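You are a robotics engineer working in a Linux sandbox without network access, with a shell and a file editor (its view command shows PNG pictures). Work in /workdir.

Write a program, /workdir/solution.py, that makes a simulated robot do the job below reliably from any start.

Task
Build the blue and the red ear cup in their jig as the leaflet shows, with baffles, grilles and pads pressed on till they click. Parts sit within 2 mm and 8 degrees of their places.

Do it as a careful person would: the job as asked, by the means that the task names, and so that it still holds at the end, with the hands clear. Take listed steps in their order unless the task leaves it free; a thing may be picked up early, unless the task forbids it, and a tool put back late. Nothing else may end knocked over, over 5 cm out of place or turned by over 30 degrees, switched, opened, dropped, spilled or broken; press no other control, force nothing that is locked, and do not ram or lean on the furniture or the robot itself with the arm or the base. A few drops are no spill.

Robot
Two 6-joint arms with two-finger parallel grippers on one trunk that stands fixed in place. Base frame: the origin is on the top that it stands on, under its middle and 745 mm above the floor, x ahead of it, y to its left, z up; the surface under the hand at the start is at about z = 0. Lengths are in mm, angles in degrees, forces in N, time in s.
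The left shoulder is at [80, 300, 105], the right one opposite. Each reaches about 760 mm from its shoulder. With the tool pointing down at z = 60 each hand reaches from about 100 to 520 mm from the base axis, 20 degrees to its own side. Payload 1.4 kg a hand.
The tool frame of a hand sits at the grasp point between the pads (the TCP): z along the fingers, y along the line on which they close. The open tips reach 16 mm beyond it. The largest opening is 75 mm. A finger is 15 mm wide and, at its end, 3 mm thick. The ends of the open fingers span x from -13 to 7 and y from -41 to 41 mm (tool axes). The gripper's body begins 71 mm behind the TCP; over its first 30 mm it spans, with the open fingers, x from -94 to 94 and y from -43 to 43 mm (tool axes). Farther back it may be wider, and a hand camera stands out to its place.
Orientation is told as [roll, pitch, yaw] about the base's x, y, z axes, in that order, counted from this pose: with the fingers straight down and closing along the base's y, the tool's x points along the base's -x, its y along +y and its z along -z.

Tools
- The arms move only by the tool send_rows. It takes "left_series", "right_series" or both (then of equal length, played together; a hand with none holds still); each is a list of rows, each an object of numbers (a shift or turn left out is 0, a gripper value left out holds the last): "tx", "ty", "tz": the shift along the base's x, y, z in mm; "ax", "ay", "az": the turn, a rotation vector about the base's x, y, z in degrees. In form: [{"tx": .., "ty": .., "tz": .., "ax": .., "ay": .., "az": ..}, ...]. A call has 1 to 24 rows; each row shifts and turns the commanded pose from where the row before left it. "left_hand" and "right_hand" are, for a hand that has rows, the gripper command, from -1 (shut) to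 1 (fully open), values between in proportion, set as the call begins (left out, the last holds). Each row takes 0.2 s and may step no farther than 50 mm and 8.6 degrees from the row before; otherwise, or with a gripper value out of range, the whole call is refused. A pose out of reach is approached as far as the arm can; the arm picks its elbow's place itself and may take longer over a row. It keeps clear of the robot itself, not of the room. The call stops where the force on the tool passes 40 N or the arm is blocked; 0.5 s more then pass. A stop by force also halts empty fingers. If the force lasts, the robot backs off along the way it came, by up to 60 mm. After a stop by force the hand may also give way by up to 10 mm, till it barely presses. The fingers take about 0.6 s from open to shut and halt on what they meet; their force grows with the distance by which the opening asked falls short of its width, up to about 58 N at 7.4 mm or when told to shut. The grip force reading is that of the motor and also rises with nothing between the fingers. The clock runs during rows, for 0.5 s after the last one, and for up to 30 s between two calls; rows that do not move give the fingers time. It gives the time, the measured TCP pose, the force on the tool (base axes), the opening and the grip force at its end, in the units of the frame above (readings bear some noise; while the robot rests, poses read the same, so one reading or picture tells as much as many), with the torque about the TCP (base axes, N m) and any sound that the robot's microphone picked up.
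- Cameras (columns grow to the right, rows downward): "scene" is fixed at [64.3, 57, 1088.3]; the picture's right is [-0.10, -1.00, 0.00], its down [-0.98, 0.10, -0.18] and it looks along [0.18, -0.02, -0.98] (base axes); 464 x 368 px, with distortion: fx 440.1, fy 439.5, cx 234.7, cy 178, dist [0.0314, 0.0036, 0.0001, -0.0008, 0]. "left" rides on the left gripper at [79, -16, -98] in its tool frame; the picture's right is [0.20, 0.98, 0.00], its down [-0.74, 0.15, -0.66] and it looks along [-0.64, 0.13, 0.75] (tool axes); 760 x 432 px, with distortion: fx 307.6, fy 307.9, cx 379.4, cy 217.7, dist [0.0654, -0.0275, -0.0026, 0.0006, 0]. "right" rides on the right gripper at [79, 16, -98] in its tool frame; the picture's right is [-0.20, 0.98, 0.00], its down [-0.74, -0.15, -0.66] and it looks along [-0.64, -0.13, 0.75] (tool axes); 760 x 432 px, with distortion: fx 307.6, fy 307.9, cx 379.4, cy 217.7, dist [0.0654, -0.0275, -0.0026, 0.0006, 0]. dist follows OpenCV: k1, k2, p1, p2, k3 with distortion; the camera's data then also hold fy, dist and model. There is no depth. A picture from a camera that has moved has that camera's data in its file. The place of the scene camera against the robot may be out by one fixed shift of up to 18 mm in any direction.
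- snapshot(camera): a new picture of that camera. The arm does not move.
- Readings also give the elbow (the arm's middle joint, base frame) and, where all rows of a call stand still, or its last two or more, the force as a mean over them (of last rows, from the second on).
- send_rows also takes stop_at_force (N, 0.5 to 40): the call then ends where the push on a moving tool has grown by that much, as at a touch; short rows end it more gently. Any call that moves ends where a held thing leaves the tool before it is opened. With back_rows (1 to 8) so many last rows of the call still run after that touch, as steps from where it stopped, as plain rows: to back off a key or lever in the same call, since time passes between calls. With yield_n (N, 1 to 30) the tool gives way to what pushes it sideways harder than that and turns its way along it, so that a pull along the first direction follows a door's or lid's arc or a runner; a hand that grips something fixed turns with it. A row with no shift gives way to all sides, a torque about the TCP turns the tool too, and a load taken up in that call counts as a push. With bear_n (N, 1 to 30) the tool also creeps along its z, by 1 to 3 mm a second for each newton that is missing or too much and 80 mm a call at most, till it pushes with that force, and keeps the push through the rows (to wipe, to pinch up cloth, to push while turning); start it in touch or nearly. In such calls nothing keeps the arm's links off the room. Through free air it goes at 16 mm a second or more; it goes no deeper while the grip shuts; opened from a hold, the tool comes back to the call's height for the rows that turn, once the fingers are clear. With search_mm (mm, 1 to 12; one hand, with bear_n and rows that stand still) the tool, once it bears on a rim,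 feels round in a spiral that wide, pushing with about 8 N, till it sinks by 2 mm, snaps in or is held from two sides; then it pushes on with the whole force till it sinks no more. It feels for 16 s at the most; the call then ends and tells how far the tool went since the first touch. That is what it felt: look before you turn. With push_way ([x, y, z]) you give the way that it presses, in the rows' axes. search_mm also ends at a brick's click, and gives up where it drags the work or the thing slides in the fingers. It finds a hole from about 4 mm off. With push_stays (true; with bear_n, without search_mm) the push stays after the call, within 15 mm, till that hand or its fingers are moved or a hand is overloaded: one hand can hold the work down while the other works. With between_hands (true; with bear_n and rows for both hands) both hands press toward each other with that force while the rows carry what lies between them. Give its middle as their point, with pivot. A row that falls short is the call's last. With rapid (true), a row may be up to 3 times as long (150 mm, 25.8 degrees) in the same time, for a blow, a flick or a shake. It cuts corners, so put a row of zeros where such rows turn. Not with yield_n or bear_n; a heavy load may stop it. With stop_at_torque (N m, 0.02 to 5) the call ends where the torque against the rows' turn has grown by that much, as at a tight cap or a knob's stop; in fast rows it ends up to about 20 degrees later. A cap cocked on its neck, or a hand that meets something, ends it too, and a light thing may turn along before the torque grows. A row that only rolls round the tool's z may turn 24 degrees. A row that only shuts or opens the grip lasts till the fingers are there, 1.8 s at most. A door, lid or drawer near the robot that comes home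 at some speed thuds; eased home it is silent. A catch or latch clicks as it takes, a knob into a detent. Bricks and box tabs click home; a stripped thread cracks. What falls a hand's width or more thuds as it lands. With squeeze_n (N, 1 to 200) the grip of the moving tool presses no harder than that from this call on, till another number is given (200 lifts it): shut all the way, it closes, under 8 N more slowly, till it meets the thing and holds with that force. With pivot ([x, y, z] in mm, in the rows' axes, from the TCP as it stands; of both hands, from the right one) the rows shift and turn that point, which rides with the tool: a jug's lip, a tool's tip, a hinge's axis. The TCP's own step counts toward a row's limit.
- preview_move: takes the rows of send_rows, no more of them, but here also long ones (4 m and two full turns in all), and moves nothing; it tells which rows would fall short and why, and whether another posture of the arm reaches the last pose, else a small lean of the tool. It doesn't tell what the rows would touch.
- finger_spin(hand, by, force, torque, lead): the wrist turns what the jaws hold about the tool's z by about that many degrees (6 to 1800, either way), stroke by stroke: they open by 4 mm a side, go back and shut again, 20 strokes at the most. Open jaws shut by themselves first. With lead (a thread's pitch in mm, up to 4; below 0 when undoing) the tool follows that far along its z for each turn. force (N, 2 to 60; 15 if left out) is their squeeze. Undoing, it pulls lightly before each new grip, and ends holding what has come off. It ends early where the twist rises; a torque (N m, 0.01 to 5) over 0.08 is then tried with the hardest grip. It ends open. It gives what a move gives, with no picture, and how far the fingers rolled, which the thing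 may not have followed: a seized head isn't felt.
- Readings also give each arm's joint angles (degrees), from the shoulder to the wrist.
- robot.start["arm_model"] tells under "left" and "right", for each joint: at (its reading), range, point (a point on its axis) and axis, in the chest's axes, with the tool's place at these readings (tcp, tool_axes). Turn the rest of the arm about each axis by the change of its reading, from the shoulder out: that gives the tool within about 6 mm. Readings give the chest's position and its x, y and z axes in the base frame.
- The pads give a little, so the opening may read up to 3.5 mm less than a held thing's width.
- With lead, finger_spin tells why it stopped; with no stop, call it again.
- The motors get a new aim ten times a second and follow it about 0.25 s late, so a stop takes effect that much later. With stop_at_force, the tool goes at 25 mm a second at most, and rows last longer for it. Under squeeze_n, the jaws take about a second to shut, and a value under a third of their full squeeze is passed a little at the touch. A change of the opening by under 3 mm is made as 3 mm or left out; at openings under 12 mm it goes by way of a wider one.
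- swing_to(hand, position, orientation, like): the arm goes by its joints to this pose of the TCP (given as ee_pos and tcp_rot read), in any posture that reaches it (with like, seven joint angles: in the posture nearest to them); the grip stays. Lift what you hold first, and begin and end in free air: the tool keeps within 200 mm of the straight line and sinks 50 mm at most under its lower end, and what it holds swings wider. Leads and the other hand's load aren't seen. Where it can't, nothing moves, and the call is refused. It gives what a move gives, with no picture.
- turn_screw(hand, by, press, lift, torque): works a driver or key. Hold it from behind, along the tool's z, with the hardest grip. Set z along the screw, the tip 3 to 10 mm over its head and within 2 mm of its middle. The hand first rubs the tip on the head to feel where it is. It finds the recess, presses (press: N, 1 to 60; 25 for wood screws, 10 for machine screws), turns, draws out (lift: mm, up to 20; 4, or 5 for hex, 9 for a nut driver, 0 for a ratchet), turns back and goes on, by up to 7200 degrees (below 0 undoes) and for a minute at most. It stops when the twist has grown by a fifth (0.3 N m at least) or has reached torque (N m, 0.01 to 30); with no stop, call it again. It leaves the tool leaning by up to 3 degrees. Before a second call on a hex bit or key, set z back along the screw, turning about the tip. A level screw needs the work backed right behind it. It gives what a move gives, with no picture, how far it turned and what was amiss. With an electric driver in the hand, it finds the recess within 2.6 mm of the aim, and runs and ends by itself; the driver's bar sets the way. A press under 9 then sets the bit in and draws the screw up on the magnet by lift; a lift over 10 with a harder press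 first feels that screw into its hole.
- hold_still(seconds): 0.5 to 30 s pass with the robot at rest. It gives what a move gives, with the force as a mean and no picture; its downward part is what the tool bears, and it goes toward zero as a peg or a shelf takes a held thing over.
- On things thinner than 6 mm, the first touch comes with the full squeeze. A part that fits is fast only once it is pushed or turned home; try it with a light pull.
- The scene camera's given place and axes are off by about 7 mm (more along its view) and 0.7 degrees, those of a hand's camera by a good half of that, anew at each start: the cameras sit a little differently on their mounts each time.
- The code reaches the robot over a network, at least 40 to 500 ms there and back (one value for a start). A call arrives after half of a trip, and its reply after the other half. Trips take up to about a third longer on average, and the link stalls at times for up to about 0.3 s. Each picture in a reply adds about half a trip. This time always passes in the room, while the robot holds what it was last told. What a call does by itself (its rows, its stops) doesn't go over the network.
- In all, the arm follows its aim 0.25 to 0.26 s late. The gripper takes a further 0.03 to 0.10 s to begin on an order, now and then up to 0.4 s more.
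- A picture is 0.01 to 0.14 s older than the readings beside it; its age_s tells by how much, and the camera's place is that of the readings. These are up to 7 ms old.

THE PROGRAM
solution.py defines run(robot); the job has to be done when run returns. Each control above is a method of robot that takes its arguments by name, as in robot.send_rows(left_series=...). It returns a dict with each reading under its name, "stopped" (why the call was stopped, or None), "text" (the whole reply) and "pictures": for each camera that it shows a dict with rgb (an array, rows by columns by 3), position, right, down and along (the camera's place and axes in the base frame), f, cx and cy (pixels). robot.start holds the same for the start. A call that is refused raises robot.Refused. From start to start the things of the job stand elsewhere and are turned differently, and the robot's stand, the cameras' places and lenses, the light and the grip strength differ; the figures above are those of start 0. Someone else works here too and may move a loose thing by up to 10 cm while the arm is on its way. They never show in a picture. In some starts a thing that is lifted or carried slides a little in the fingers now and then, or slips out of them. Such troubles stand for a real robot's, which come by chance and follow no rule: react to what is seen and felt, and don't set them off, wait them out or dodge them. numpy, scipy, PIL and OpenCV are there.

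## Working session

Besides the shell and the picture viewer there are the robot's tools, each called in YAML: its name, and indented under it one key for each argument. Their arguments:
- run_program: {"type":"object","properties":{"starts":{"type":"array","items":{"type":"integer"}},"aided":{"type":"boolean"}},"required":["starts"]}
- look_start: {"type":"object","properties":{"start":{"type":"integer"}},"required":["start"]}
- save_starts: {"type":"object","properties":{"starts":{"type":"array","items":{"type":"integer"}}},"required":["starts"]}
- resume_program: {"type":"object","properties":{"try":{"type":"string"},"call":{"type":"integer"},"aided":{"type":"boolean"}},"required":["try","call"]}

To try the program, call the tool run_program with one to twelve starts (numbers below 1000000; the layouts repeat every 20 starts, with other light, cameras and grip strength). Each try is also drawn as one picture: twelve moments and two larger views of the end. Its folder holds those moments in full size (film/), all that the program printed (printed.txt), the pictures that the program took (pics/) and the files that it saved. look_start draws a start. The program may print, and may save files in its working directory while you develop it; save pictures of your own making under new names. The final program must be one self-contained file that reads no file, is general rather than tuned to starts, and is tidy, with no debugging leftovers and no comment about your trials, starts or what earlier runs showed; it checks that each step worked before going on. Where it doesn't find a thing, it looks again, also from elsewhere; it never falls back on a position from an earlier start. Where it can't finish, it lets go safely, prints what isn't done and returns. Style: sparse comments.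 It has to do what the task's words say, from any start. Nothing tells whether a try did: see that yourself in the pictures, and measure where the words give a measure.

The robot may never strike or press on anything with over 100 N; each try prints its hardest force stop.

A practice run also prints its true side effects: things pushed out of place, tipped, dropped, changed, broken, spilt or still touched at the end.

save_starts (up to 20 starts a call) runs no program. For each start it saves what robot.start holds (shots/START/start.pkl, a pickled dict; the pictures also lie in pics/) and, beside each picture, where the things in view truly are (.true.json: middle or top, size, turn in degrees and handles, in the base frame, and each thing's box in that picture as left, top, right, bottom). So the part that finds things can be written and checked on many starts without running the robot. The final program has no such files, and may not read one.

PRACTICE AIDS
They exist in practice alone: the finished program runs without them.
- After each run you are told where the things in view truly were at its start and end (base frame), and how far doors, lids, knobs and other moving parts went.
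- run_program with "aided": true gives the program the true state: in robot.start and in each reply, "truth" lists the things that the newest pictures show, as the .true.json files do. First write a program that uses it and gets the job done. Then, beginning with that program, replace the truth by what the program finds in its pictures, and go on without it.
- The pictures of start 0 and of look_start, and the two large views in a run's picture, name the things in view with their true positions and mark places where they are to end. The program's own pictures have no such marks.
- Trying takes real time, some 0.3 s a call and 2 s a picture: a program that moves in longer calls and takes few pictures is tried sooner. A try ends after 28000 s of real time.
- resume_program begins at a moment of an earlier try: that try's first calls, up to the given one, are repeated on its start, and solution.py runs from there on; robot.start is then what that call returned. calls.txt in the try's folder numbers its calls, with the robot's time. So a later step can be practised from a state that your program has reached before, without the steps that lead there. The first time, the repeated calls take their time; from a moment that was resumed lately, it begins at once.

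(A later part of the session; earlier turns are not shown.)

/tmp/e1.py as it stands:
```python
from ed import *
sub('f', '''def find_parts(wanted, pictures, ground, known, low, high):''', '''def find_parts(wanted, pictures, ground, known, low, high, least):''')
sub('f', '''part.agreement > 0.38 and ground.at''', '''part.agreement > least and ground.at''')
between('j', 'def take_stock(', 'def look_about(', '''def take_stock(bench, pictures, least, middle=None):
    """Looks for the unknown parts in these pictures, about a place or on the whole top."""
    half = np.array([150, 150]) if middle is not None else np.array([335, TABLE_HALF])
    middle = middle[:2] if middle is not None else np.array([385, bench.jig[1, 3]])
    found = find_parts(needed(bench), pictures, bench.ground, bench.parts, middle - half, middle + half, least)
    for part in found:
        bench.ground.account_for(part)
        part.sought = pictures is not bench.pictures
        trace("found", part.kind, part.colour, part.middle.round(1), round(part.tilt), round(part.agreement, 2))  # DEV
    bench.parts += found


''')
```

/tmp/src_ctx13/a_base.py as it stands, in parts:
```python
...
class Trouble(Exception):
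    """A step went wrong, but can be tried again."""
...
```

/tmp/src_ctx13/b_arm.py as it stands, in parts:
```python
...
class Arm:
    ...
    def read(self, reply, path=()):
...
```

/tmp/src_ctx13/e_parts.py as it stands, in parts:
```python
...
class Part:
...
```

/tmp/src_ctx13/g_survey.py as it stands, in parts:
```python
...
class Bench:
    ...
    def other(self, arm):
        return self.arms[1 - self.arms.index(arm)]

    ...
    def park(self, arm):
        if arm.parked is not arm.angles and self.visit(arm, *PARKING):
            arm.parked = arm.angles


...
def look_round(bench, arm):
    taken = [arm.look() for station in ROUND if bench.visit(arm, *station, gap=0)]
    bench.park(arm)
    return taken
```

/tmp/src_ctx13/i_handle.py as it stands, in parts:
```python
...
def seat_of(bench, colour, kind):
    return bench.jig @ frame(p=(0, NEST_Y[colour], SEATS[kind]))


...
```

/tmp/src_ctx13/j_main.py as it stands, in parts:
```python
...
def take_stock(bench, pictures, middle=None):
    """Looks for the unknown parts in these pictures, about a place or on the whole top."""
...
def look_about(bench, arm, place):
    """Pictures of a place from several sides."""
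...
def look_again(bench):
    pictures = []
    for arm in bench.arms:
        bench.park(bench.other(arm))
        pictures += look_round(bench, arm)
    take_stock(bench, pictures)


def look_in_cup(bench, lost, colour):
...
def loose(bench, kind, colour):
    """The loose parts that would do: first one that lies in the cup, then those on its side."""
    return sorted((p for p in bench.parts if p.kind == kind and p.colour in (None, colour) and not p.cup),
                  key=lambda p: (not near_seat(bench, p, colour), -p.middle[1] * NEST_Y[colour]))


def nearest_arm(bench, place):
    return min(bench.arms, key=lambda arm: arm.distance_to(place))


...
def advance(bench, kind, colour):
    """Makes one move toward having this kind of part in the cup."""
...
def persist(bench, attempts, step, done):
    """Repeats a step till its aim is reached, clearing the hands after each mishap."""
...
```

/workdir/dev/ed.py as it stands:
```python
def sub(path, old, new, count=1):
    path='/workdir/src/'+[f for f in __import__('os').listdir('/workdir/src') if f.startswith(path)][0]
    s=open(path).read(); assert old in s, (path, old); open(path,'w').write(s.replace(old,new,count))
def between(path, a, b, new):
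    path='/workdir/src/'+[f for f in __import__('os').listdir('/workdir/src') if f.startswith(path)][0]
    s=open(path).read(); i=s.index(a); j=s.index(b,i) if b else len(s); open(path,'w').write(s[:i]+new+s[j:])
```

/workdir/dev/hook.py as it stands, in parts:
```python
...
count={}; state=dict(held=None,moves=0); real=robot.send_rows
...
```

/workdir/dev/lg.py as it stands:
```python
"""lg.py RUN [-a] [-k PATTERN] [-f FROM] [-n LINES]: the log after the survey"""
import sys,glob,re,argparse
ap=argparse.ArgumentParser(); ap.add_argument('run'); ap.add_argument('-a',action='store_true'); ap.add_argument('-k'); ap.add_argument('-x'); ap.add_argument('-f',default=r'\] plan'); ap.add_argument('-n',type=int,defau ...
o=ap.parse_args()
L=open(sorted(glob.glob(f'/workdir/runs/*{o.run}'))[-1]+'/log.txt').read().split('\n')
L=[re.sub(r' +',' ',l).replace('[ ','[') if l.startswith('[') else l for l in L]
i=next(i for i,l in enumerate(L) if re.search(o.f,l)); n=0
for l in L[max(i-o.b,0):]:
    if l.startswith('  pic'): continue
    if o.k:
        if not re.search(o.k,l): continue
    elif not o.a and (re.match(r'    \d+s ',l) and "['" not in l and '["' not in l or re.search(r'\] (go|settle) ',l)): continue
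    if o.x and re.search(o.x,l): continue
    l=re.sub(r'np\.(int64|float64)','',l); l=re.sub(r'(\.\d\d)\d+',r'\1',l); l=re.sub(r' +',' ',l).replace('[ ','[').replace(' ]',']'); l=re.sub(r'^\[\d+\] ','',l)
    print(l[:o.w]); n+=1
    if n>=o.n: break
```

```bash
cd /workdir; cat >> /tmp/e1.py <<'EOF'
between('j', 'def look_again(', 'def look_in_cup(', '''def look_everywhere(bench):
    pictures = []
    for arm in bench.arms:
        bench.park(bench.other(arm))
        pictures += look_round(bench, arm)
    return pictures


''')
sub('j', "if part and part.agreement > 0.55:", "if part and part.agreement > SURE:")
between('j', 'def search(', 'def loose(', '''def seek(bench, lost, cups):
    """Looks for a part about its last place, in these cups and all over the top; a doubtful find counts last."""
    arm, before = nearest_arm(bench, lost.middle), needed(bench).count((lost.kind, lost.colour))
    near = [cup for cup in cups if np.linalg.norm((lost.pose - seat_of(bench, cup, lost.kind))[:2, 3]) < 60]

    def missing():
        return 0 < before == needed(bench).count((lost.kind, lost.colour))

    bench.park(bench.other(arm))
    pictures = look_about(bench, arm, lost.middle)
    take_stock(bench, pictures, SURE, lost.middle)
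    for cup in near:
        if missing():
            look_in_cup(bench, lost, cup)
    if missing():
        pictures += look_everywhere(bench)
        take_stock(bench, pictures, SURE)
    for cup in cups:
        if missing() and cup not in near:
            look_in_cup(bench, lost, cup)
    if missing():
        take_stock(bench, pictures, LIKELY)


def search(bench, kind, colour):
    """Finds the lost parts again, and makes sure that there is one of this kind for the cup."""
    cups = [cup for cup in NEST_Y if (kind, cup) not in built(bench) and (cup == colour or kind not in TINTED)]
    if not bench.lost and not loose(bench, kind, colour):
        bench.lost.append(Part(kind, colour if kind in TINTED else None, seat_of(bench, colour, kind)))
    while bench.lost:
        lost = bench.lost.pop()
        seek(bench, lost, cups if lost.kind == kind and lost.colour in (None, colour) else [])
    if not loose(bench, kind, colour):
        raise Trouble("no %s was found for the %s cup" % (kind, colour))


''')
sub('j', '''def needed(bench):''', '''SURE, LIKELY = 0.58, 0.38  # how well a find agrees with the pictures


def built(bench):
    return [(part.kind, part.cup) for part in bench.parts + bench.covered if part.cup]


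def needed(bench):''')
sub('j', '''    take_stock(bench, bench.pictures)
    if needed(bench):
        look_again(bench)''', '''    take_stock(bench, bench.pictures, LIKELY)
    if needed(bench):
        take_stock(bench, look_everywhere(bench), LIKELY)''')
sub('j', '''        while steps and persist(bench, 14, lambda: advance(bench, *steps[0]),
                                lambda: steps[0] in [(p.kind, p.cup) for p in bench.parts + bench.covered]):''', '''        while steps and persist(bench, 14, lambda: advance(bench, *steps[0]), lambda: steps[0] in built(bench)):''')
sub('j', "except (Trouble, bench.robot.Refused) as trouble:", "except (Trouble, bench.robot.Refused, np.linalg.LinAlgError) as trouble:")
EOF
PYTHONPATH=dev python /tmp/e1.py; grep -n "look_again\|find_parts(" -r src dev/*.py | head -20; cat dev/stub.py | head -80
```

```text
src/f_find.py:232:def find_parts(wanted, pictures, ground, known, low, high, least):
src/j_main.py:22:    found = find_parts(needed(bench), pictures, bench.ground, bench.parts, middle - half, middle + half, least)
dev/solution_v1.py:1195:def find_parts(wanted, pictures, ground, known, low, high):
dev/solution_v1.py:2060:    found = find_parts(needed(bench), pictures, bench.ground, bench.parts, middle - half, middle + half)
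dev/solution_v1.py:2079:def look_again(bench):
dev/solution_v1.py:2109:            look_again(bench)
dev/solution_v1.py:2111:        look_again(bench)
dev/solution_v1.py:2218:        look_again(bench)
dev/t7.py:10:    found=m.find_parts(wanted,P,g,[],(50,jig[1,3]-600),(720,jig[1,3]+600)); T=D.truth_parts(m,d['T']); out=[]
import sys; sys.path.insert(0,'/workdir/dev')
import devtools, traceback, os
def run(robot):
    m=devtools.load(); rec=devtools.Rec(m,robot)
    if os.path.exists('/workdir/dev/hook.py'): exec(open('/workdir/dev/hook.py').read(),dict(m=m,rec=rec,robot=robot,D=devtools))
    try: m.run(robot)
    except Exception: rec('EXC',traceback.format_exc()); print('EXC')
    rec.save(rec.bench)
```

run_program:
  starts: [117,118,120,121]
  aided: true

```text
start 117: the program ran to its end; ended at 2938 s after 2479 calls; force stops 0; side effects: none; picture: runs/048_start117/film.png
truly, at the start (base frame, mm): cup shell middle [236.0, -58.0, 19.0], turned -20.0 degrees; lamp lens middle [247.0, 301.0, 11.0], turned 43.0 degrees; round lamp board middle [298.0, 512.0, 7.0], turned -3.0 degrees; speaker driver middle [73.0, 166.0, 6.0], turned 141.0 degrees; cup shell middle [360.0, 20.0, 12.0], turned -167.0 degrees; lamp lens middle [424.0, -324.0, 5.0], turned -91.0 degrees; round lamp board middle [216.0, 80.0, 15.0], turned -135.0 degrees; speaker driver middle [366.0, 108.0, 6.0], turned -79.0 degrees; baffle ring middle [349.0, 411.0, 18.0], turned -89.0 degrees; speaker grille middle [267.0, 415.0, 16.0], turned -90.0 degrees; ear pad middle [323.0, 326.0, 14.0], turned -143.0 degrees; baffle ring middle [348.0, -279.0, 18.0], turned -93.0 degrees; speaker grille middle [291.0, -190.0, 10.0], turned -94.0 degrees; ear pad middle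 [414.0, -192.0, 12.0], turned -176.0 degrees; leaflet middle [535.0, 118.0, 133.0], turned -98.0 degrees; small driver carton middle [607.0, -405.0, 50.0], turned -95.0 degrees
truly, at the end (base frame, mm): cup shell middle [247.0, 118.0, 20.0], turned 6.0 degrees; lamp lens middle [243.0, 135.0, 20.0], turned -150.0 degrees; round lamp board middle [298.0, 512.0, 7.0], turned -3.0 degrees; speaker driver middle [73.0, 166.0, 6.0], turned 141.0 degrees; cup shell middle [247.0, 12.0, 20.0], turned 176.0 degrees; lamp lens middle [247.0, 118.0, 14.0], turned -20.0 degrees; round lamp board middle [357.0, -383.0, 7.0], turned 163.0 degrees; speaker driver middle [366.0, 108.0, 6.0], turned -79.0 degrees; baffle ring middle [349.0, 411.0, 18.0], turned -89.0 degrees; speaker grille middle [267.0, 415.0, 16.0], turned -90.0 degrees; ear pad middle [323.0, 326.0, 14.0], turned -143.0 degrees; baffle ring middle [348.0, -279.0, 18.0], turned -93.0 degrees; speaker grille middle [291.0, -190.0, 10.0], turned -94.0 degrees; ear pad middle [414.0, -192.0, 12.0], turned -176.0 degrees; small driver carton middle [607.0, -405.0, 50.0], turned -95.0 degrees; small pad carton middle [607.0, 545.0, 50.0], turned -92.0 degrees
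Trying again: a lens has slipped out
Trying again: a lens is not where it was
Trying again: a lens is not where it was
Trying again: a lens is not where it was
Trying again: a lens is not where it was
Trying again: a lens is not where it was
Trying again: a lens is not where it was
Trying again: no lens was found for the red cup
Trying again: no lens was found for the red cup
Trying again: no lens was found for the red cup
Trying again: no lens was found for the red cup
Trying again: no lens was found for the red cup
Trying again: no lens was found for the red cup
Trying again: no lens was found for the red cup
EXC

start 118: the program ran to its end; ended at 1911 s after 1335 calls; force stops 0; side effects: none; picture: runs/048_start118/film.png
truly, at the start (base frame, mm): cup shell middle [381.0, 180.0, 12.0], turned 100.0 degrees; lamp lens middle [176.0, 190.0, 5.0], turned -57.0 degrees; round lamp board middle [348.0, 59.0, 7.0], turned 7.0 degrees; speaker driver middle [202.0, 22.0, 14.0], turned -43.0 degrees; cup shell middle [405.0, -94.0, 16.0], turned -150.0 degrees; lamp lens middle [171.0, 109.0, 5.0], turned -4.0 degrees; round lamp board middle [429.0, -7.0, 7.0], turned -75.0 degrees; speaker driver middle [193.0, -87.0, 6.0], turned 124.0 degrees; baffle ring middle [349.0, 410.0, 18.0], turned -90.0 degrees; speaker grille middle [328.0, 323.0, 10.0], turned -61.0 degrees; ear pad middle [541.0, 317.0, 8.0], turned 38.0 degrees; baffle ring middle [348.0, -281.0, 18.0], turned -90.0 degrees; speaker grille middle [339.0, -195.0, 10.0], turned -122.0 degrees; ear pad middle [310.0, -21.0, 14.0], turned 83.0 degrees; small driver carton middle [607.0, -405.0, 50.0], turned -95.0 degrees; leaflet middle [583.0, 25.0, 133.0], turned -91.0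 degrees
truly, at the end (base frame, mm): cup shell middle [246.0, 117.0, 20.0], turned 70.0 degrees; cup shell middle [246.0, 13.0, 20.0], turned -94.0 degrees; baffle ring middle [246.0, 117.0, 33.0], turned -150.0 degrees; speaker grille middle [246.0, 117.0, 41.0], turned -104.0 degrees; ear pad middle [246.0, 117.0, 46.0], turned -7.0 degrees; baffle ring middle [246.0, 13.0, 33.0], turned -28.0 degrees; speaker grille middle [246.0, 13.0, 41.0], turned -81.0 degrees; ear pad middle [246.0, 13.0, 46.0], turned 127.0 degrees; small driver carton middle [607.0, -405.0, 50.0], turned -95.0 degrees; small pad carton middle [607.0, 545.0, 50.0], turned -92.0 degrees
Trying again: a board has slipped out
Trying again: the fingers caught on something by a board
Trying again: a board is not where it was
Trying again: a board is not where it was
Trying again: a pad has slipped out
Both cups are built.

start 120: the program ran to its end; ended at 1121 s after 901 calls; force stops 0; side effects: none; picture: runs/048_start120/film.png
truly, at the start (base frame, mm): cup shell middle [413.0, 142.0, 18.0], turned -28.0 degrees; round lamp board middle [463.0, 285.0, 7.0], turned 18.0 degrees; speaker driver middle [220.0, 249.0, 6.0], turned 97.0 degrees; cup shell middle [524.0, -395.0, 12.0], turned 29.0 degrees; lamp lens middle [448.0, -256.0, 8.0], turned 19.0 degrees; round lamp board middle [423.0, -203.0, 13.0], turned -57.0 degrees; speaker driver middle [431.0, -46.0, 6.0], turned -120.0 degrees; baffle ring middle [399.0, 310.0, 18.0], turned -90.0 degrees; speaker grille middle [328.0, 250.0, 11.0], turned -102.0 degrees; ear pad middle [445.0, 28.0, 8.0], turned -92.0 degrees; baffle ring middle [399.0, -380.0, 18.0], turned -90.0 degrees; speaker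 grille middle [373.0, -276.0, 10.0], turned -75.0 degrees; ear pad middle [420.0, -128.0, 8.0], turned 64.0 degrees; small pad carton middle [657.0, 445.0, 50.0], turned -92.0 degrees; small driver carton middle [657.0, -505.0, 50.0], turned -95.0 degrees; leaflet middle [620.0, -7.0, 133.0], turned -88.0 degrees
truly, at the end (base frame, mm): cup shell middle [296.0, 18.0, 20.0], turned -45.0 degrees; cup shell middle [297.0, -87.0, 20.0], turned 87.0 degrees; baffle ring middle [296.0, 18.0, 33.0], turned -139.0 degrees; speaker grille middle [296.0, 18.0, 41.0], turned -137.0 degrees; ear pad middle [296.0, 18.0, 46.0], turned -70.0 degrees; baffle ring middle [297.0, -87.0, 33.0], turned -34.0 degrees; speaker grille middle [297.0, -87.0, 41.0], turned -35.0 degrees; ear pad middle [297.0, -87.0, 46.0], turned 76.0 degrees; small driver carton middle [657.0, -505.0, 50.0], turned -95.0 degrees
Trying again: a lens has slipped out
Trying again: a pad has slipped out
Both cups are built.

start 121: the program ran to its end; ended at 1167 s after 974 calls; force stops 0; side effects: none; picture: runs/048_start121/film.png
truly, at the start (base frame, mm): cup shell middle [114.0, 128.0, 12.0], turned -61.0 degrees; lamp lens middle [507.0, 291.0, 5.0], turned -159.0 degrees; speaker driver middle [201.0, 23.0, 6.0], turned 61.0 degrees; cup shell middle [286.0, -313.0, 18.0], turned 144.0 degrees; lamp lens middle [390.0, 46.0, 5.0], turned -127.0 degrees; round lamp board middle [395.0, -130.0, 7.0], turned -64.0 degrees; speaker driver middle [500.0, -406.0, 6.0], turned 22.0 degrees; baffle ring middle [399.0, 260.0, 18.0], turned -90.0 degrees; speaker grille middle [317.0, 265.0, 16.0], turned -90.0 degrees; ear pad middle [496.0, 220.0, 8.0], turned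 117.0 degrees; baffle ring middle [399.0, -430.0, 18.0], turned -90.0 degrees; speaker grille middle [317.0, -435.0, 16.0], turned -90.0 degrees; ear pad middle [266.0, -219.0, 12.0], turned -58.0 degrees; leaflet middle [600.0, -89.0, 133.0], turned -93.0 degrees; small pad carton middle [657.0, 395.0, 50.0], turned -92.0 degrees; small driver carton middle [657.0, -555.0, 50.0], turned -95.0 degrees
truly, at the end (base frame, mm): cup shell middle [297.0, -33.0, 20.0], turned -93.0 degrees; cup shell middle [296.0, -137.0, 20.0], turned -153.0 degrees; baffle ring middle [297.0, -33.0, 33.0], turned -139.0 degrees; speaker grille middle [297.0, -33.0, 41.0], turned -148.0 degrees; ear pad middle [297.0, -33.0, 46.0], turned 34.0 degrees; baffle ring middle [296.0, -137.0, 33.0], turned -27.0 degrees; speaker grille middle [296.0, -137.0, 41.0], turned -52.0 degrees; ear pad middle [296.0, -137.0, 46.0], turned -77.0 degrees; small pad carton middle [657.0, 395.0, 50.0], turned -92.0 degrees
Trying again: a lens has slipped out
Trying again: a grille has slipped out
Trying again: a pad has slipped out
Both cups are built.
```

```bash
cd /workdir; ls runs | tail -5; python dev/lg.py 048_start117 -k 'FAKESLIP|SLIPPLAN|found|in cup|TROUBLE' -n 40 -w 200
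```

```text
047_start119
048_start117
048_start118
048_start120
048_start121
FAKESLIP lens hover [243.8, 122.4, 60.0]
TROUBLE a lens has slipped out
in cup ('lens', (0.76), array([256.9, 124.5, 17.2]), (176.29))
TROUBLE a lens is not where it was
in cup ('lens', (0.79), array([257. , 124.6, 17.1]), (175.15))
TROUBLE a lens is not where it was
in cup ('lens', (0.79), array([256.9, 124.6, 17.1]), (175.56))
TROUBLE a lens is not where it was
in cup ('lens', (0.78), array([256.9, 124.6, 17.2]), (176.12))
TROUBLE a lens is not where it was
in cup ('lens', (0.79), array([256.9, 124.6, 17.2]), (175.43))
TROUBLE a lens is not where it was
in cup ('lens', (0.67), array([257.2, 123.6, 15.4]), (175.10))
TROUBLE a lens is not where it was
in cup ('lens', (0.56), array([259.2, 123.5, 17.5]), (100.45))
in cup ('lens', (0.22), array([245.3, 13.4, 19.5]), (87.59))
in cup ('lens', (0.22), array([249.4, 12.1, 16.]), (89.99))
TROUBLE no lens was found for the red cup
in cup ('lens', (0.24), array([246.2, 11.2, 16.7]), (96.50))
TROUBLE no lens was found for the red cup
in cup ('lens', (0.21), array([249.2, 11.6, 16.1]), (91.54))
TROUBLE no lens was found for the red cup
in cup ('lens', (0.21), array([246.1, 11.2, 16.6]), (95.68))
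TROUBLE no lens was found for the red cup
in cup ('lens', (0.23), array([246.2, 11.3, 16.9]), (96.73))
TROUBLE no lens was found for the red cup
in cup ('lens', (0.23), array([246.4, 11.3, 16.8]), (96.05))
TROUBLE no lens was found for the red cup
in cup ('lens', (0.23), array([246.2, 11.3, 16.7]), (93.64))
TROUBLE no lens was found for the red cup
 raise Trouble("no %s was found for the %s cup" % (kind, colour))
sol.Trouble: no lens was found for the red cup
 trace("TROUBLE", trouble) # DEV
```

View /workdir/runs/048_start117/film.png

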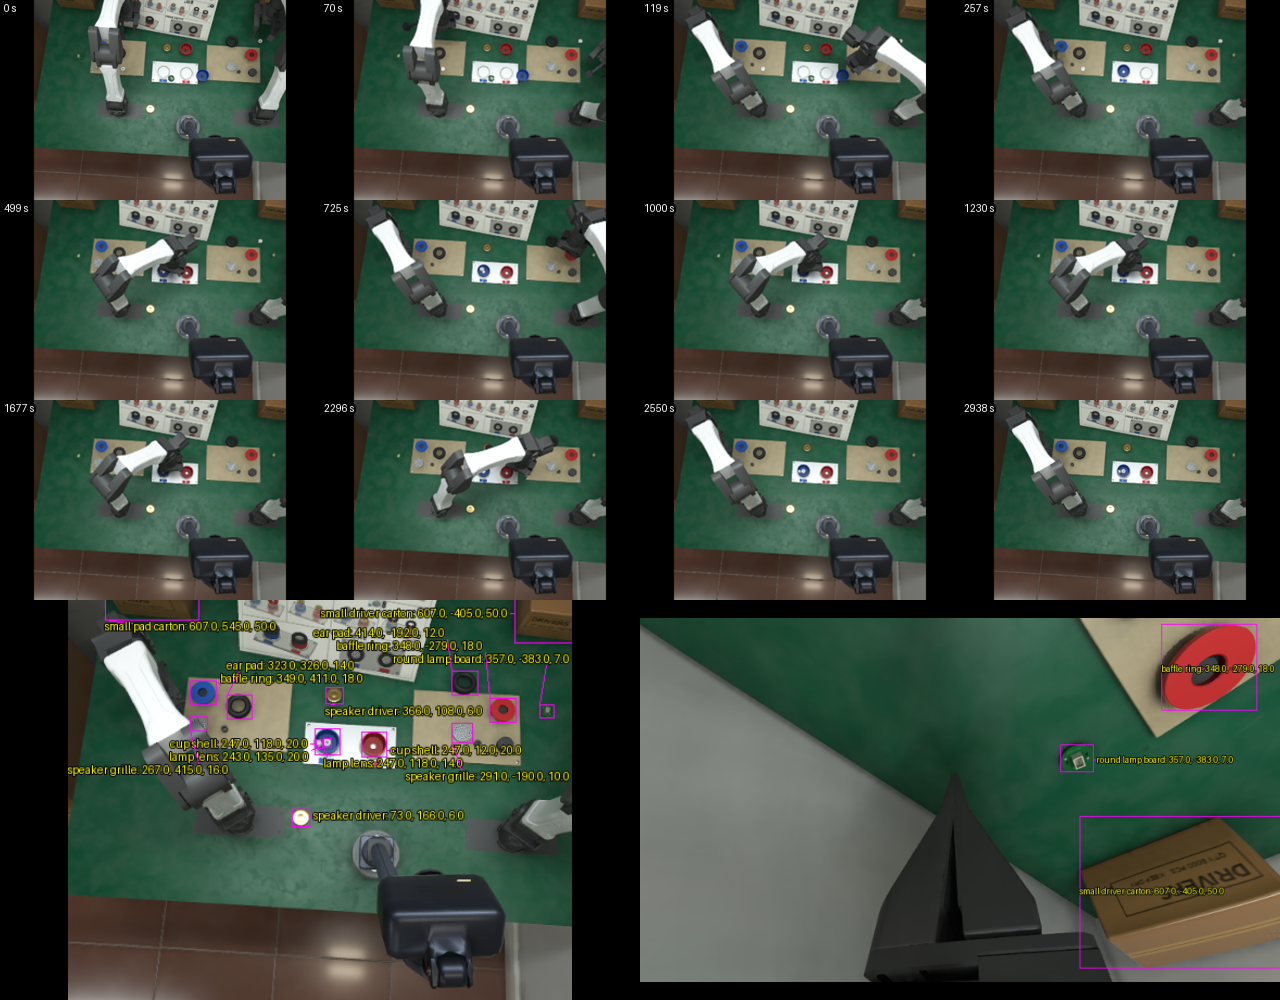

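```bash
cd /workdir; rm -f dev/hook.py; cat src/c_pic.py src/d_jig.py; cat dev/build.py
```

```text
# ---------------------------------------------------------------- pictures

# A finger's outline as it shows, in the tool's frame, y counted outward from its pad.
FINGER = np.array([[6.1, 20.6, -45.3], [6, 7.6, -13.8], [6, 2.8, 13.7], [6, 0.2, 13.7], [-6.5, -0.2, 13.7],
                   [-46.7, 1.8, -32.3]])
FINGER_ROOT = np.array([[6.1, 24, -60.3], [6.1, 2, -60.3], [-30, 24, -60.3], [-70, 3, -52.3], [-46.7, 12, -32.3],
                        [-6.5, 2.8, 13.7]])


def camera_frame(data):
    return frame(nearest_rotation(np.array([data["right"], data["down"], data["along"]]).T), data["position"])


def finger_points(shape, gap, side):
    return (shape + Y * (gap if gap > 0.5 else -2.2) / 2) * [1, side, 1]


class Picture:
    """A hand camera's picture with the arm's state when it was taken."""

    def __init__(self, data, arm):
        self.arm, self.raw = arm, np.ascontiguousarray(data["rgb"])
        self.focus, self.centre = np.array([data["f"], data["fy"]]), np.array([data["cx"], data["cy"]])
        self.lens = np.array(data["dist"], float)
        self.angles, self.lag, self.gap = arm.angles.copy(), arm.lag, arm.gap
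        self.jig_view = None
        self.update()

    def update(self):
        self.tool = self.arm.pose_at(self.angles, self.lag)
        self.pose = self.tool @ self.arm.mount
        self.free = self.free_of_hand()

    def pixels(self, seen):
        """Pixels of points given in the camera's frame."""
        depth = np.maximum(seen[..., 2], 1e-3)
        x, y = seen[..., 0] / depth, seen[..., 1] / depth
        r = np.minimum(x * x + y * y, 2.6)
        k1, k2, p1, p2, k3 = self.lens
        g = 1 + r * (k1 + r * (k2 + r * k3))
        bent = np.stack([x * g + 2 * p1 * x * y + p2 * (r + 2 * x * x),
                         y * g + p1 * (r + 2 * y * y) + 2 * p2 * x * y], -1)
        return np.clip(bent * self.focus + self.centre, -9000, 9000)

    def project(self, points):
        return self.pixels((points - self.pose[:3, 3]) @ self.pose[:3, :3])

    def scale_at(self, point):
        """Pixels per millimetre."""
        return self.focus[0] / max((point - self.pose[:3, 3]) @ self.pose[:3, 2], 30)

    def on_level(self, pixels, z):
        K = np.array([[self.focus[0], 0, self.centre[0]], [0, self.focus[1], self.centre[1]], [0, 0, 1]])
        flat = cv2.undistortPoints(np.array(pixels, float).reshape(-1, 1, 2), K, self.lens)[:, 0]
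        rays = np.c_[flat, np.ones(len(flat))] @ self.pose[:3, :3].T
        return self.pose[:3, 3] + rays * ((z - self.pose[2, 3]) / np.minimum(rays[:, 2], -1e-3))[:, None]

    def free_of_hand(self):
        mask = np.ones(self.raw.shape[:2], np.uint8)
        to_camera = inverse(self.arm.mount)
        for side in (1, -1):
            corners = finger_points(np.vstack([FINGER, FINGER_ROOT]), self.gap, side)
            for piece in (corners[[1, 2, 3, 4, 5, 11]], corners[[0, 1, 3, 5, 6, 7, 8, 9]]):
                outline = cv2.convexHull(np.int32(self.pixels(apply(to_camera, piece)) * 8))
                cv2.fillConvexPoly(mask, outline, 0, cv2.LINE_8, 3)
        mask[-90:, 60:-60] = 0
        mask[:2] = mask[-2:] = mask[:, :2] = mask[:, -2:] = 0
        return cv2.erode(mask, np.ones((5, 5), np.uint8))

    def sample(self, image, pixels, how=cv2.INTER_LINEAR):
        flat = np.float32(pixels).reshape(-1, 2)
        padded = np.zeros((-(-max(len(flat), 1) // 256) * 256, 2), np.float32)
        padded[:len(flat)] = flat
        values = cv2.remap(image, padded.reshape(-1, 256, 2), None, how)
        return values.reshape((-1,) + image.shape[2:])[:len(flat)].reshape(pixels.shape[:-1] + image.shape[2:])

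    def colours(self, pixels):
        return self.sample(self.raw, pixels) * self.arm.gains

    def roughness(self):
        grey = cv2.GaussianBlur(np.float32(self.raw).mean(-1), (0, 0), 0.8)
        return ramp(np.hypot(*np.gradient(grey)) / (grey + 20), 0.01, 0.05)

    @cached_property
    def unspeckled(self):
        """The picture with small dark spots filled in; thin dark lines stay."""
        strokes = [cv2.line(np.zeros((19, 19), np.uint8), (9 - x, 9 - y), (9 + x, 9 + y), 1)
                   for x, y, _ in np.rint(ring(9, 0, 16)[:8]).astype(int).tolist()]
        return np.min([cv2.morphologyEx(self.raw, cv2.MORPH_CLOSE, stroke) for stroke in strokes], 0)

    def shows(self, pixels):
        return self.sample(self.free, pixels, cv2.INTER_NEAREST) > 0

    def across_edges(self, pixels, normals, reach, perforated=False):
        """Colours along short lines across edges, with their rates of change."""
        steps = np.arange(-reach - 2.5, reach + 2.51, 0.5)
        line = pixels[:, None] + steps[:, None] * normals[:, None]
        along = normals[:, None, ::-1] * [0.8, -0.8]
        image = self.unspeckled if perforated else self.raw
        colour = sum(np.float32(self.sample(image, line + k * along, cv2.INTER_CUBIC)) for k in (-1, 0, 1))
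        colour *= self.arm.gains / 3
        return steps, colour, gaussian_filter1d(colour, 1.3, axis=1, order=1) * 2


def best_edges(steps, strength, trust=1.0):
    """Offset and strength of the best edge on each line."""
    reach = steps[-1] - 2.5
    inner = strength[:, 1:-1]
    peaks = np.zeros_like(strength)
    peaks[:, 1:-1] = inner * ((inner >= strength[:, :-2]) & (inner >= strength[:, 2:]))
    peaks = np.maximum(peaks, 0) * trust * (np.abs(steps) <= reach)
    k = np.clip(np.argmax(np.sqrt(peaks) * np.exp(-0.35 * (steps / reach) ** 2), 1), 1, len(steps) - 2)
    rows = np.arange(len(k))
    a, b, c = strength[rows, k - 1], strength[rows, k], strength[rows, k + 1]
    return steps[k] + np.clip(0.25 * (a - c) / np.minimum(a - 2 * b + c, -1e-6), -0.5, 0.5), peaks[rows, k]


def edge_normals(project, points, ways, inward):
    """Pixels of edge points, and the unit normals there that point to the inner side."""
    pixels = project(points)
    normals = unit(project(points + 0.1 * ways) - pixels)[:, ::-1] * [-1, 1]
    side = np.sign(np.sum((project(points + 0.1 * inward) - pixels) * normals, 1))
    return pixels, normals * side[:, None]


def fit_pose(pose, misses, scale, prior, spread_of_prior):
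    """Robust least squares on misses(pose), in pixels; gives the pose and its information matrix."""
    stiffness = np.diag(1 / np.asarray(spread_of_prior, float) ** 2) if np.ndim(spread_of_prior) == 1 else spread_of_prior
    for _ in range(3):
        miss = misses(pose)
        J = np.array([(misses(nudged(pose, 0.02 * e)) - miss) / 0.02 for e in np.eye(6)]).T
        weight = 1 / (1 + (miss / scale) ** 2) ** 2 / (2 * scale) ** 2
        information = J.T @ (J * weight[:, None])
        pose = nudged(pose, np.linalg.solve(information + stiffness,
                                            stiffness @ step_between(pose, prior) - J.T @ (weight * miss)))
    return pose, information


def find_camera_mount(arm, pictures):
    """Fits the camera's place on the hand to the outline of the open fingers."""
    mean = Picture.__new__(Picture)
    mean.__dict__.update(pictures[0].__dict__, raw=np.mean([np.float32(p.raw) for p in pictures], 0))
    points, ways, inward = [], [], []
    for side in (1, -1):
        corners = finger_points(FINGER, np.median([p.gap for p in pictures]), side)
        p, w = spread(corners, (16, 12, 3, 5, 24), 0.15)
        points.append(p), ways.append(w), inward.append(corners[[1, 3, 5]].mean(0) - p)
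    points, ways, inward = np.vstack(points), np.vstack(ways), np.vstack(inward)
    tool = given = inverse(arm.given_mount)
    for reach in (32, 20, 10, 5, 3, 2, 2):
        pixels, normals = edge_normals(lambda p: mean.pixels(apply(tool, p)), points, ways, inward)
        steps, colour, change = mean.across_edges(pixels, normals, reach)
        offset, strength = best_edges(steps, -change[..., 1] / (colour[..., 1] + 15))
        good = strength > 0.03
        found = pixels + offset[:, None] * normals
        tool, _ = fit_pose(tool, lambda T: np.sum((mean.pixels(apply(T, points)) - found) * normals, 1)[good],
                           reach / 3, given, [8, 8, 8, 0.25, 0.25, 0.25])
    trace("mount", arm.side, (inverse(tool) - arm.given_mount)[:3, 3].round(1), np.mean(good & (np.abs(offset) < 1)).round(2))  # DEV
    if np.mean(good & (np.abs(offset) < 1)) < 0.6:
        raise Trouble("the %s fingers were not made out" % arm.side)
    arm.mount = inverse(tool)


# ---------------------------------------------------------------- the jig

JIG_TOP = 8.0
JIG_HALF = np.array([49.4, 104.2])
NEST_Y = {"blue": 52.0, "red": -52.0}
NEST_OUTER, NEST_INNER, NEST_HEIGHT = 32.0, 27.7, 6.5
LABEL_X, LABEL_HALF = (-47.3, -34.1), 17.0


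def jig_edges():
    """Points, directions and kinds (0 plate, 1 label, 2 and 3 a nest's outer and inner rim) of the jig's edges."""
    x, y = JIG_HALF
    pieces = [spread([(x, y, 0), (-x, y, 0), (-x, -y, 0), (x, -y, 0), (x, y, 0)], (20, 40, 20, 40), 0.04) + (0,)]
    for middle in NEST_Y.values():
        (near, far), low, high = LABEL_X, middle - LABEL_HALF, middle + LABEL_HALF
        pieces.append(spread([(near, low, 0), (far, low, 0), (far, high, 0), (near, high, 0)], (4, 10, 4), 0.15) + (1,))
        for kind, radius, way in ((2, NEST_OUTER, 1), (3, NEST_INNER, -1)):
            pieces.append((ring(radius, NEST_HEIGHT) + middle * Y, way * np.cross(Z, ring(1)), kind))
    return (np.vstack([p[0] for p in pieces]), np.vstack([p[1] for p in pieces]),
            np.concatenate([np.full(len(p[0]), p[2]) for p in pieces]))


JIG_EDGES = jig_edges()


def spot_jig(picture):
    """A first guess at the jig's pose: a pale plate with a blue and a red label, on the green top."""
    cell = 3.0
    xs, ys = np.arange(60, 560, cell), np.arange(-400, 400, cell)
    pixels = picture.project(np.stack(np.broadcast_arrays(xs[:, None], ys, JIG_TOP), -1))
    colour, shown = picture.colours(pixels) + 4, picture.shows(pixels)
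    r, g, b = np.moveaxis(colour / colour.sum(-1, keepdims=True), -1, 0)
    layers = [np.float32(layer * shown) for layer in (
        (np.ptp([r, g, b], axis=0) < 0.09) & (colour.mean(-1) > 75), g - r > 0.12, b - r > 0.22, r - g > 0.25)]
    layers[1] *= g > b
    layers[2] *= b > g
    u, v = np.meshgrid(np.arange(-26, 27) * cell, np.arange(-44, 45) * cell, indexing="ij")
    best = (0, None)
    for yaw in range(-15, 16, 3):
        x, y = apply(frame(turn(-Z * yaw)), np.stack([u, v, 0 * u], -1)).transpose(2, 0, 1)[:2]
        outside = np.maximum(np.abs(x) - JIG_HALF[0], np.abs(y) - JIG_HALF[1])
        labels = [(np.abs(x - np.mean(LABEL_X)) < 9) & (np.abs(y - middle) < 20) for middle in NEST_Y.values()]
        masks = [outside < 0, (outside > 0) & (outside < 20)] + labels
        score = 1
        for layer, mask in zip(layers, masks):
            score = score * (0.1 + cv2.filter2D(layer, -1, np.float32(mask / mask.sum()), borderType=cv2.BORDER_CONSTANT))
        i, j = np.unravel_index(np.argmax(score), score.shape)
        if score[i, j] > best[0]:
            best = (score[i, j], frame(turn(Z * yaw), (xs[i], ys[j], JIG_TOP)))
    return best


def fit_jig(picture, guess, reaches, leeway, hidden=None):
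    """The jig's pose as this picture sees it, its information matrix, and how many edge points agree."""
    points, ways, kinds = JIG_EDGES
    pose = guess
    for reach in reaches:
        pixels, normals = edge_normals(lambda p: picture.project(apply(pose, p)), points, ways, np.cross(Z, ways))
        steps, colour, change = picture.across_edges(pixels, normals, reach)
        kind = kinds[:, None]
        strength = np.where(kind == 0, change[..., ::2].mean(-1), np.where(kind == 1, -change[..., 1], change.mean(-1)))
        outer, inner = np.roll(colour, 5, 1), np.roll(colour, -5, 1)
        pale = np.where(kind == 1, outer.min(-1) / (outer.max(-1) + 1), inner.min(-1) / (inner.max(-1) + 1))
        green = ramp((outer[..., 1] - outer[..., 0]) / (outer.sum(-1) + 10), 0.0, 0.06)
        offset, strength = best_edges(steps, strength, ramp(pale, 0.55, 0.75) * np.where(kind == 0, 0.3 + 0.7 * green, 1))
        found = pixels + offset[:, None] * normals
        shown = picture.shows(pixels) & picture.shows(found) & ((kinds < 2) | (reach < 6))
        if hidden is not None:
            shown &= ~hidden(apply(pose, points))
        good = shown & (strength > 4)
        if good.sum() < 30:
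            return guess, np.zeros((6, 6)), 0, 0.0

        def misses(T):
            return np.sum((picture.project(apply(T, points[good])) - found[good]) * normals[good], 1)

        pose, information = fit_pose(pose, misses, max(reach / 3, 0.6), guess, leeway)
    agreeing = int(np.sum(np.abs(misses(pose)) < 0.6))
    return pose, information, agreeing, agreeing / shown.sum()


def balance_colours(arm, pictures, jig):
    """Scales the camera's colours so that the jig's plate looks a light grey."""
    plate = apply(jig, np.stack(np.broadcast_arrays(np.arange(-30, 46, 5.0)[:, None], np.arange(-100, 101, 5), 0), -1))
    seen = []
    for picture in pictures:
        pixels = picture.project(plate)
        seen.append(picture.sample(picture.raw, pixels)[picture.shows(pixels)] + 1.0)
    seen = np.vstack(seen)
    clear = seen[seen.max(1) < 250]
    arm.gains = np.float32(190 / np.median(seen[:, 1]) / np.median(clear / clear[:, 1:2], 0))


def calibrate(arms, pictures, jig):
    """Fits the arms' errors and the jig's place to all views of the jig; gives the jig's pose."""
    count = len(ERROR_SPREAD)
    views = [p for p in pictures if p.jig_view is not None]
    stiffness = np.diag(np.r_[np.tile(1 / ERROR_SPREAD ** 2, len(arms)), 1e-6, 1e-6, 1e-4])
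    for _ in range(4):
        A = stiffness.copy()
        b = -stiffness @ np.concatenate([arm.errors for arm in arms] + [np.zeros(3)])
        for i, arm in enumerate(arms):
            # The readings are within a few millimetres where the arm starts.
            drift = [(arm.modelled(arm.zero, 0, arm.errors + 0.02 * e) - arm.rest)[:3, 3] for e in np.eye(count + 1, count)]
            J, own = (drift[:-1] - drift[-1]).T / 0.02, slice(count * i, count * (i + 1))
            A[own, own] += J.T @ J / 9
            b[own] -= J.T @ drift[-1] / 9
        for picture in views:
            arm, (seen, information) = picture.arm, picture.jig_view

            def misses(errors):
                return step_between(jig, arm.modelled(picture.angles, picture.lag, errors) @ arm.mount @ seen)

            miss = misses(arm.errors)
            J = np.zeros((6, len(b)))
            first = count * arms.index(arm)
            J[:, first:first + count] = np.array([misses(arm.errors + 0.02 * e) - miss for e in np.eye(count)]).T / 0.02
            J[[0, 1, 5], [-3, -2, -1]] = -1
            weight = np.linalg.inv(np.linalg.inv(information + 1e-4 * np.eye(6)) + np.diag([0.1] * 3 + [0.01] * 3))
            weight /= max(1, np.sqrt(miss @ weight @ miss) / 4)
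            A += J.T @ weight @ J
            b -= J.T @ weight @ miss
        change = np.linalg.solve(A, b)
        for i, arm in enumerate(arms):
            arm.errors = arm.errors + change[count * i:count * (i + 1)]
        jig = nudged(jig, np.r_[change[-3:-1], 0, 0, 0, change[-1]])
    for picture in pictures:
        picture.update()
    return jig


import sys; sys.path.insert(0,'/workdir/dev')
import devtools,re
s=devtools.source(False)
s=re.sub(r'\n{4,}','\n\n\n',s).rstrip()+'\n'
open('/workdir/solution.py','w').write(s)
compile(s,'solution.py','exec'); print(len(s.splitlines()),'lines', 'trace' in s, 'DEV' in s)
```

```bash
cd /workdir; cat > dev/lint.py <<'EOF'
import ast, sys, collections
src=open(sys.argv[1]).read(); tree=ast.parse(src)
loads=collections.Counter(n.id for n in ast.walk(tree) if isinstance(n,ast.Name) and isinstance(n.ctx,ast.Load))
attrs=collections.Counter(n.attr for n in ast.walk(tree) if isinstance(n,ast.Attribute) and isinstance(n.ctx,ast.Load))
for n in tree.body:
    names=[]
    if isinstance(n,(ast.FunctionDef,ast.ClassDef)): names=[n.name]
    elif isinstance(n,ast.Assign): names=[x.id for t in n.targets for x in ast.walk(t) if isinstance(x,ast.Name)]
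    elif isinstance(n,(ast.Import,ast.ImportFrom)): names=[a.asname or a.name for a in n.names]
    for name in names:
        if not loads[name] and name!='run': print('unused global',name)
    if isinstance(n,ast.ClassDef):
        for f in n.body:
            if isinstance(f,ast.FunctionDef) and not f.name.startswith('__') and not attrs[f.name]: print('unused method',n.name,f.name)
for a in {n.attr for n in ast.walk(tree) if isinstance(n,ast.Attribute) and isinstance(n.ctx,ast.Store)}:
    if not attrs[a]: print('attr never read',a)
import builtins
glob={x.id for n in tree.body if isinstance(n,ast.Assign) for t in n.targets for x in ast.walk(t) if isinstance(x,ast.Name)}|{n.name for n in tree.body if isinstance(n,(ast.FunctionDef,ast.ClassDef))}|{a.asname or a.name for n in tree.body if isinstance(n,(ast.Import,ast.ImportFrom)) for a in n.names}|set(dir(builtins))
tops=[n for n in tree.body if isinstance(n,ast.FunctionDef)]+[f for n in tree.body if isinstance(n,ast.ClassDef) for f in n.body if isinstance(f,ast.FunctionDef)]
for f in tops:
    st={n.id for n in ast.walk(f) if isinstance(n,ast.Name) and isinstance(n.ctx,ast.Store)}|{n.arg for n in ast.walk(f) if isinstance(n,ast.arg)}|{n.name for n in ast.walk(f) if isinstance(n,(ast.FunctionDef,ast.ExceptHandler)) and n is not f and n.name}
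    ld={n.id for n in ast.walk(f) if isinstance(n,ast.Name) and isinstance(n.ctx,ast.Load)}
    for name in st-ld-{'_','self'}: print('unused local',f.name,name)
    for name in ld-st-glob: print('UNDEFINED',f.name,name)
for i,l in enumerate(src.splitlines(),1):
    if len(l)>135: print('long',i,len(l),l.strip()[:60])
EOF
python dev/build.py; cp solution.py /tmp/built.py; python dev/lint.py solution.py; wc -l solution.py
```

```text
2290 lines False False
unused method Picture on_level
attr never read moment
unused local drift T
long 784 136 self.distances = self.CELL * cv2.distanceTransform(np.pad(1 
long 873 154 "grille": Shape(profile_of("grey", (20.9, 0, 0, "mirror"), (
long 878 146 CLOSED_CUP = Shape(profile_of("tint", (0, 0), (23.3, 0), (26
long 947 136 found = self.match(picture, shifted(self.pose, self.shifts[i
long 1464 136 return 6 / min(room, 10) - 0.6 + 3 * ramp(on_step, 0, 0.02) 
long 1546 140 return cheapest([(cost + lean_cost(pose @ hold.tool) + failu
long 1960 138 self.line_up(0.6 * (along * self.ahead + across * np.cross(Z
2290 solution.py
```

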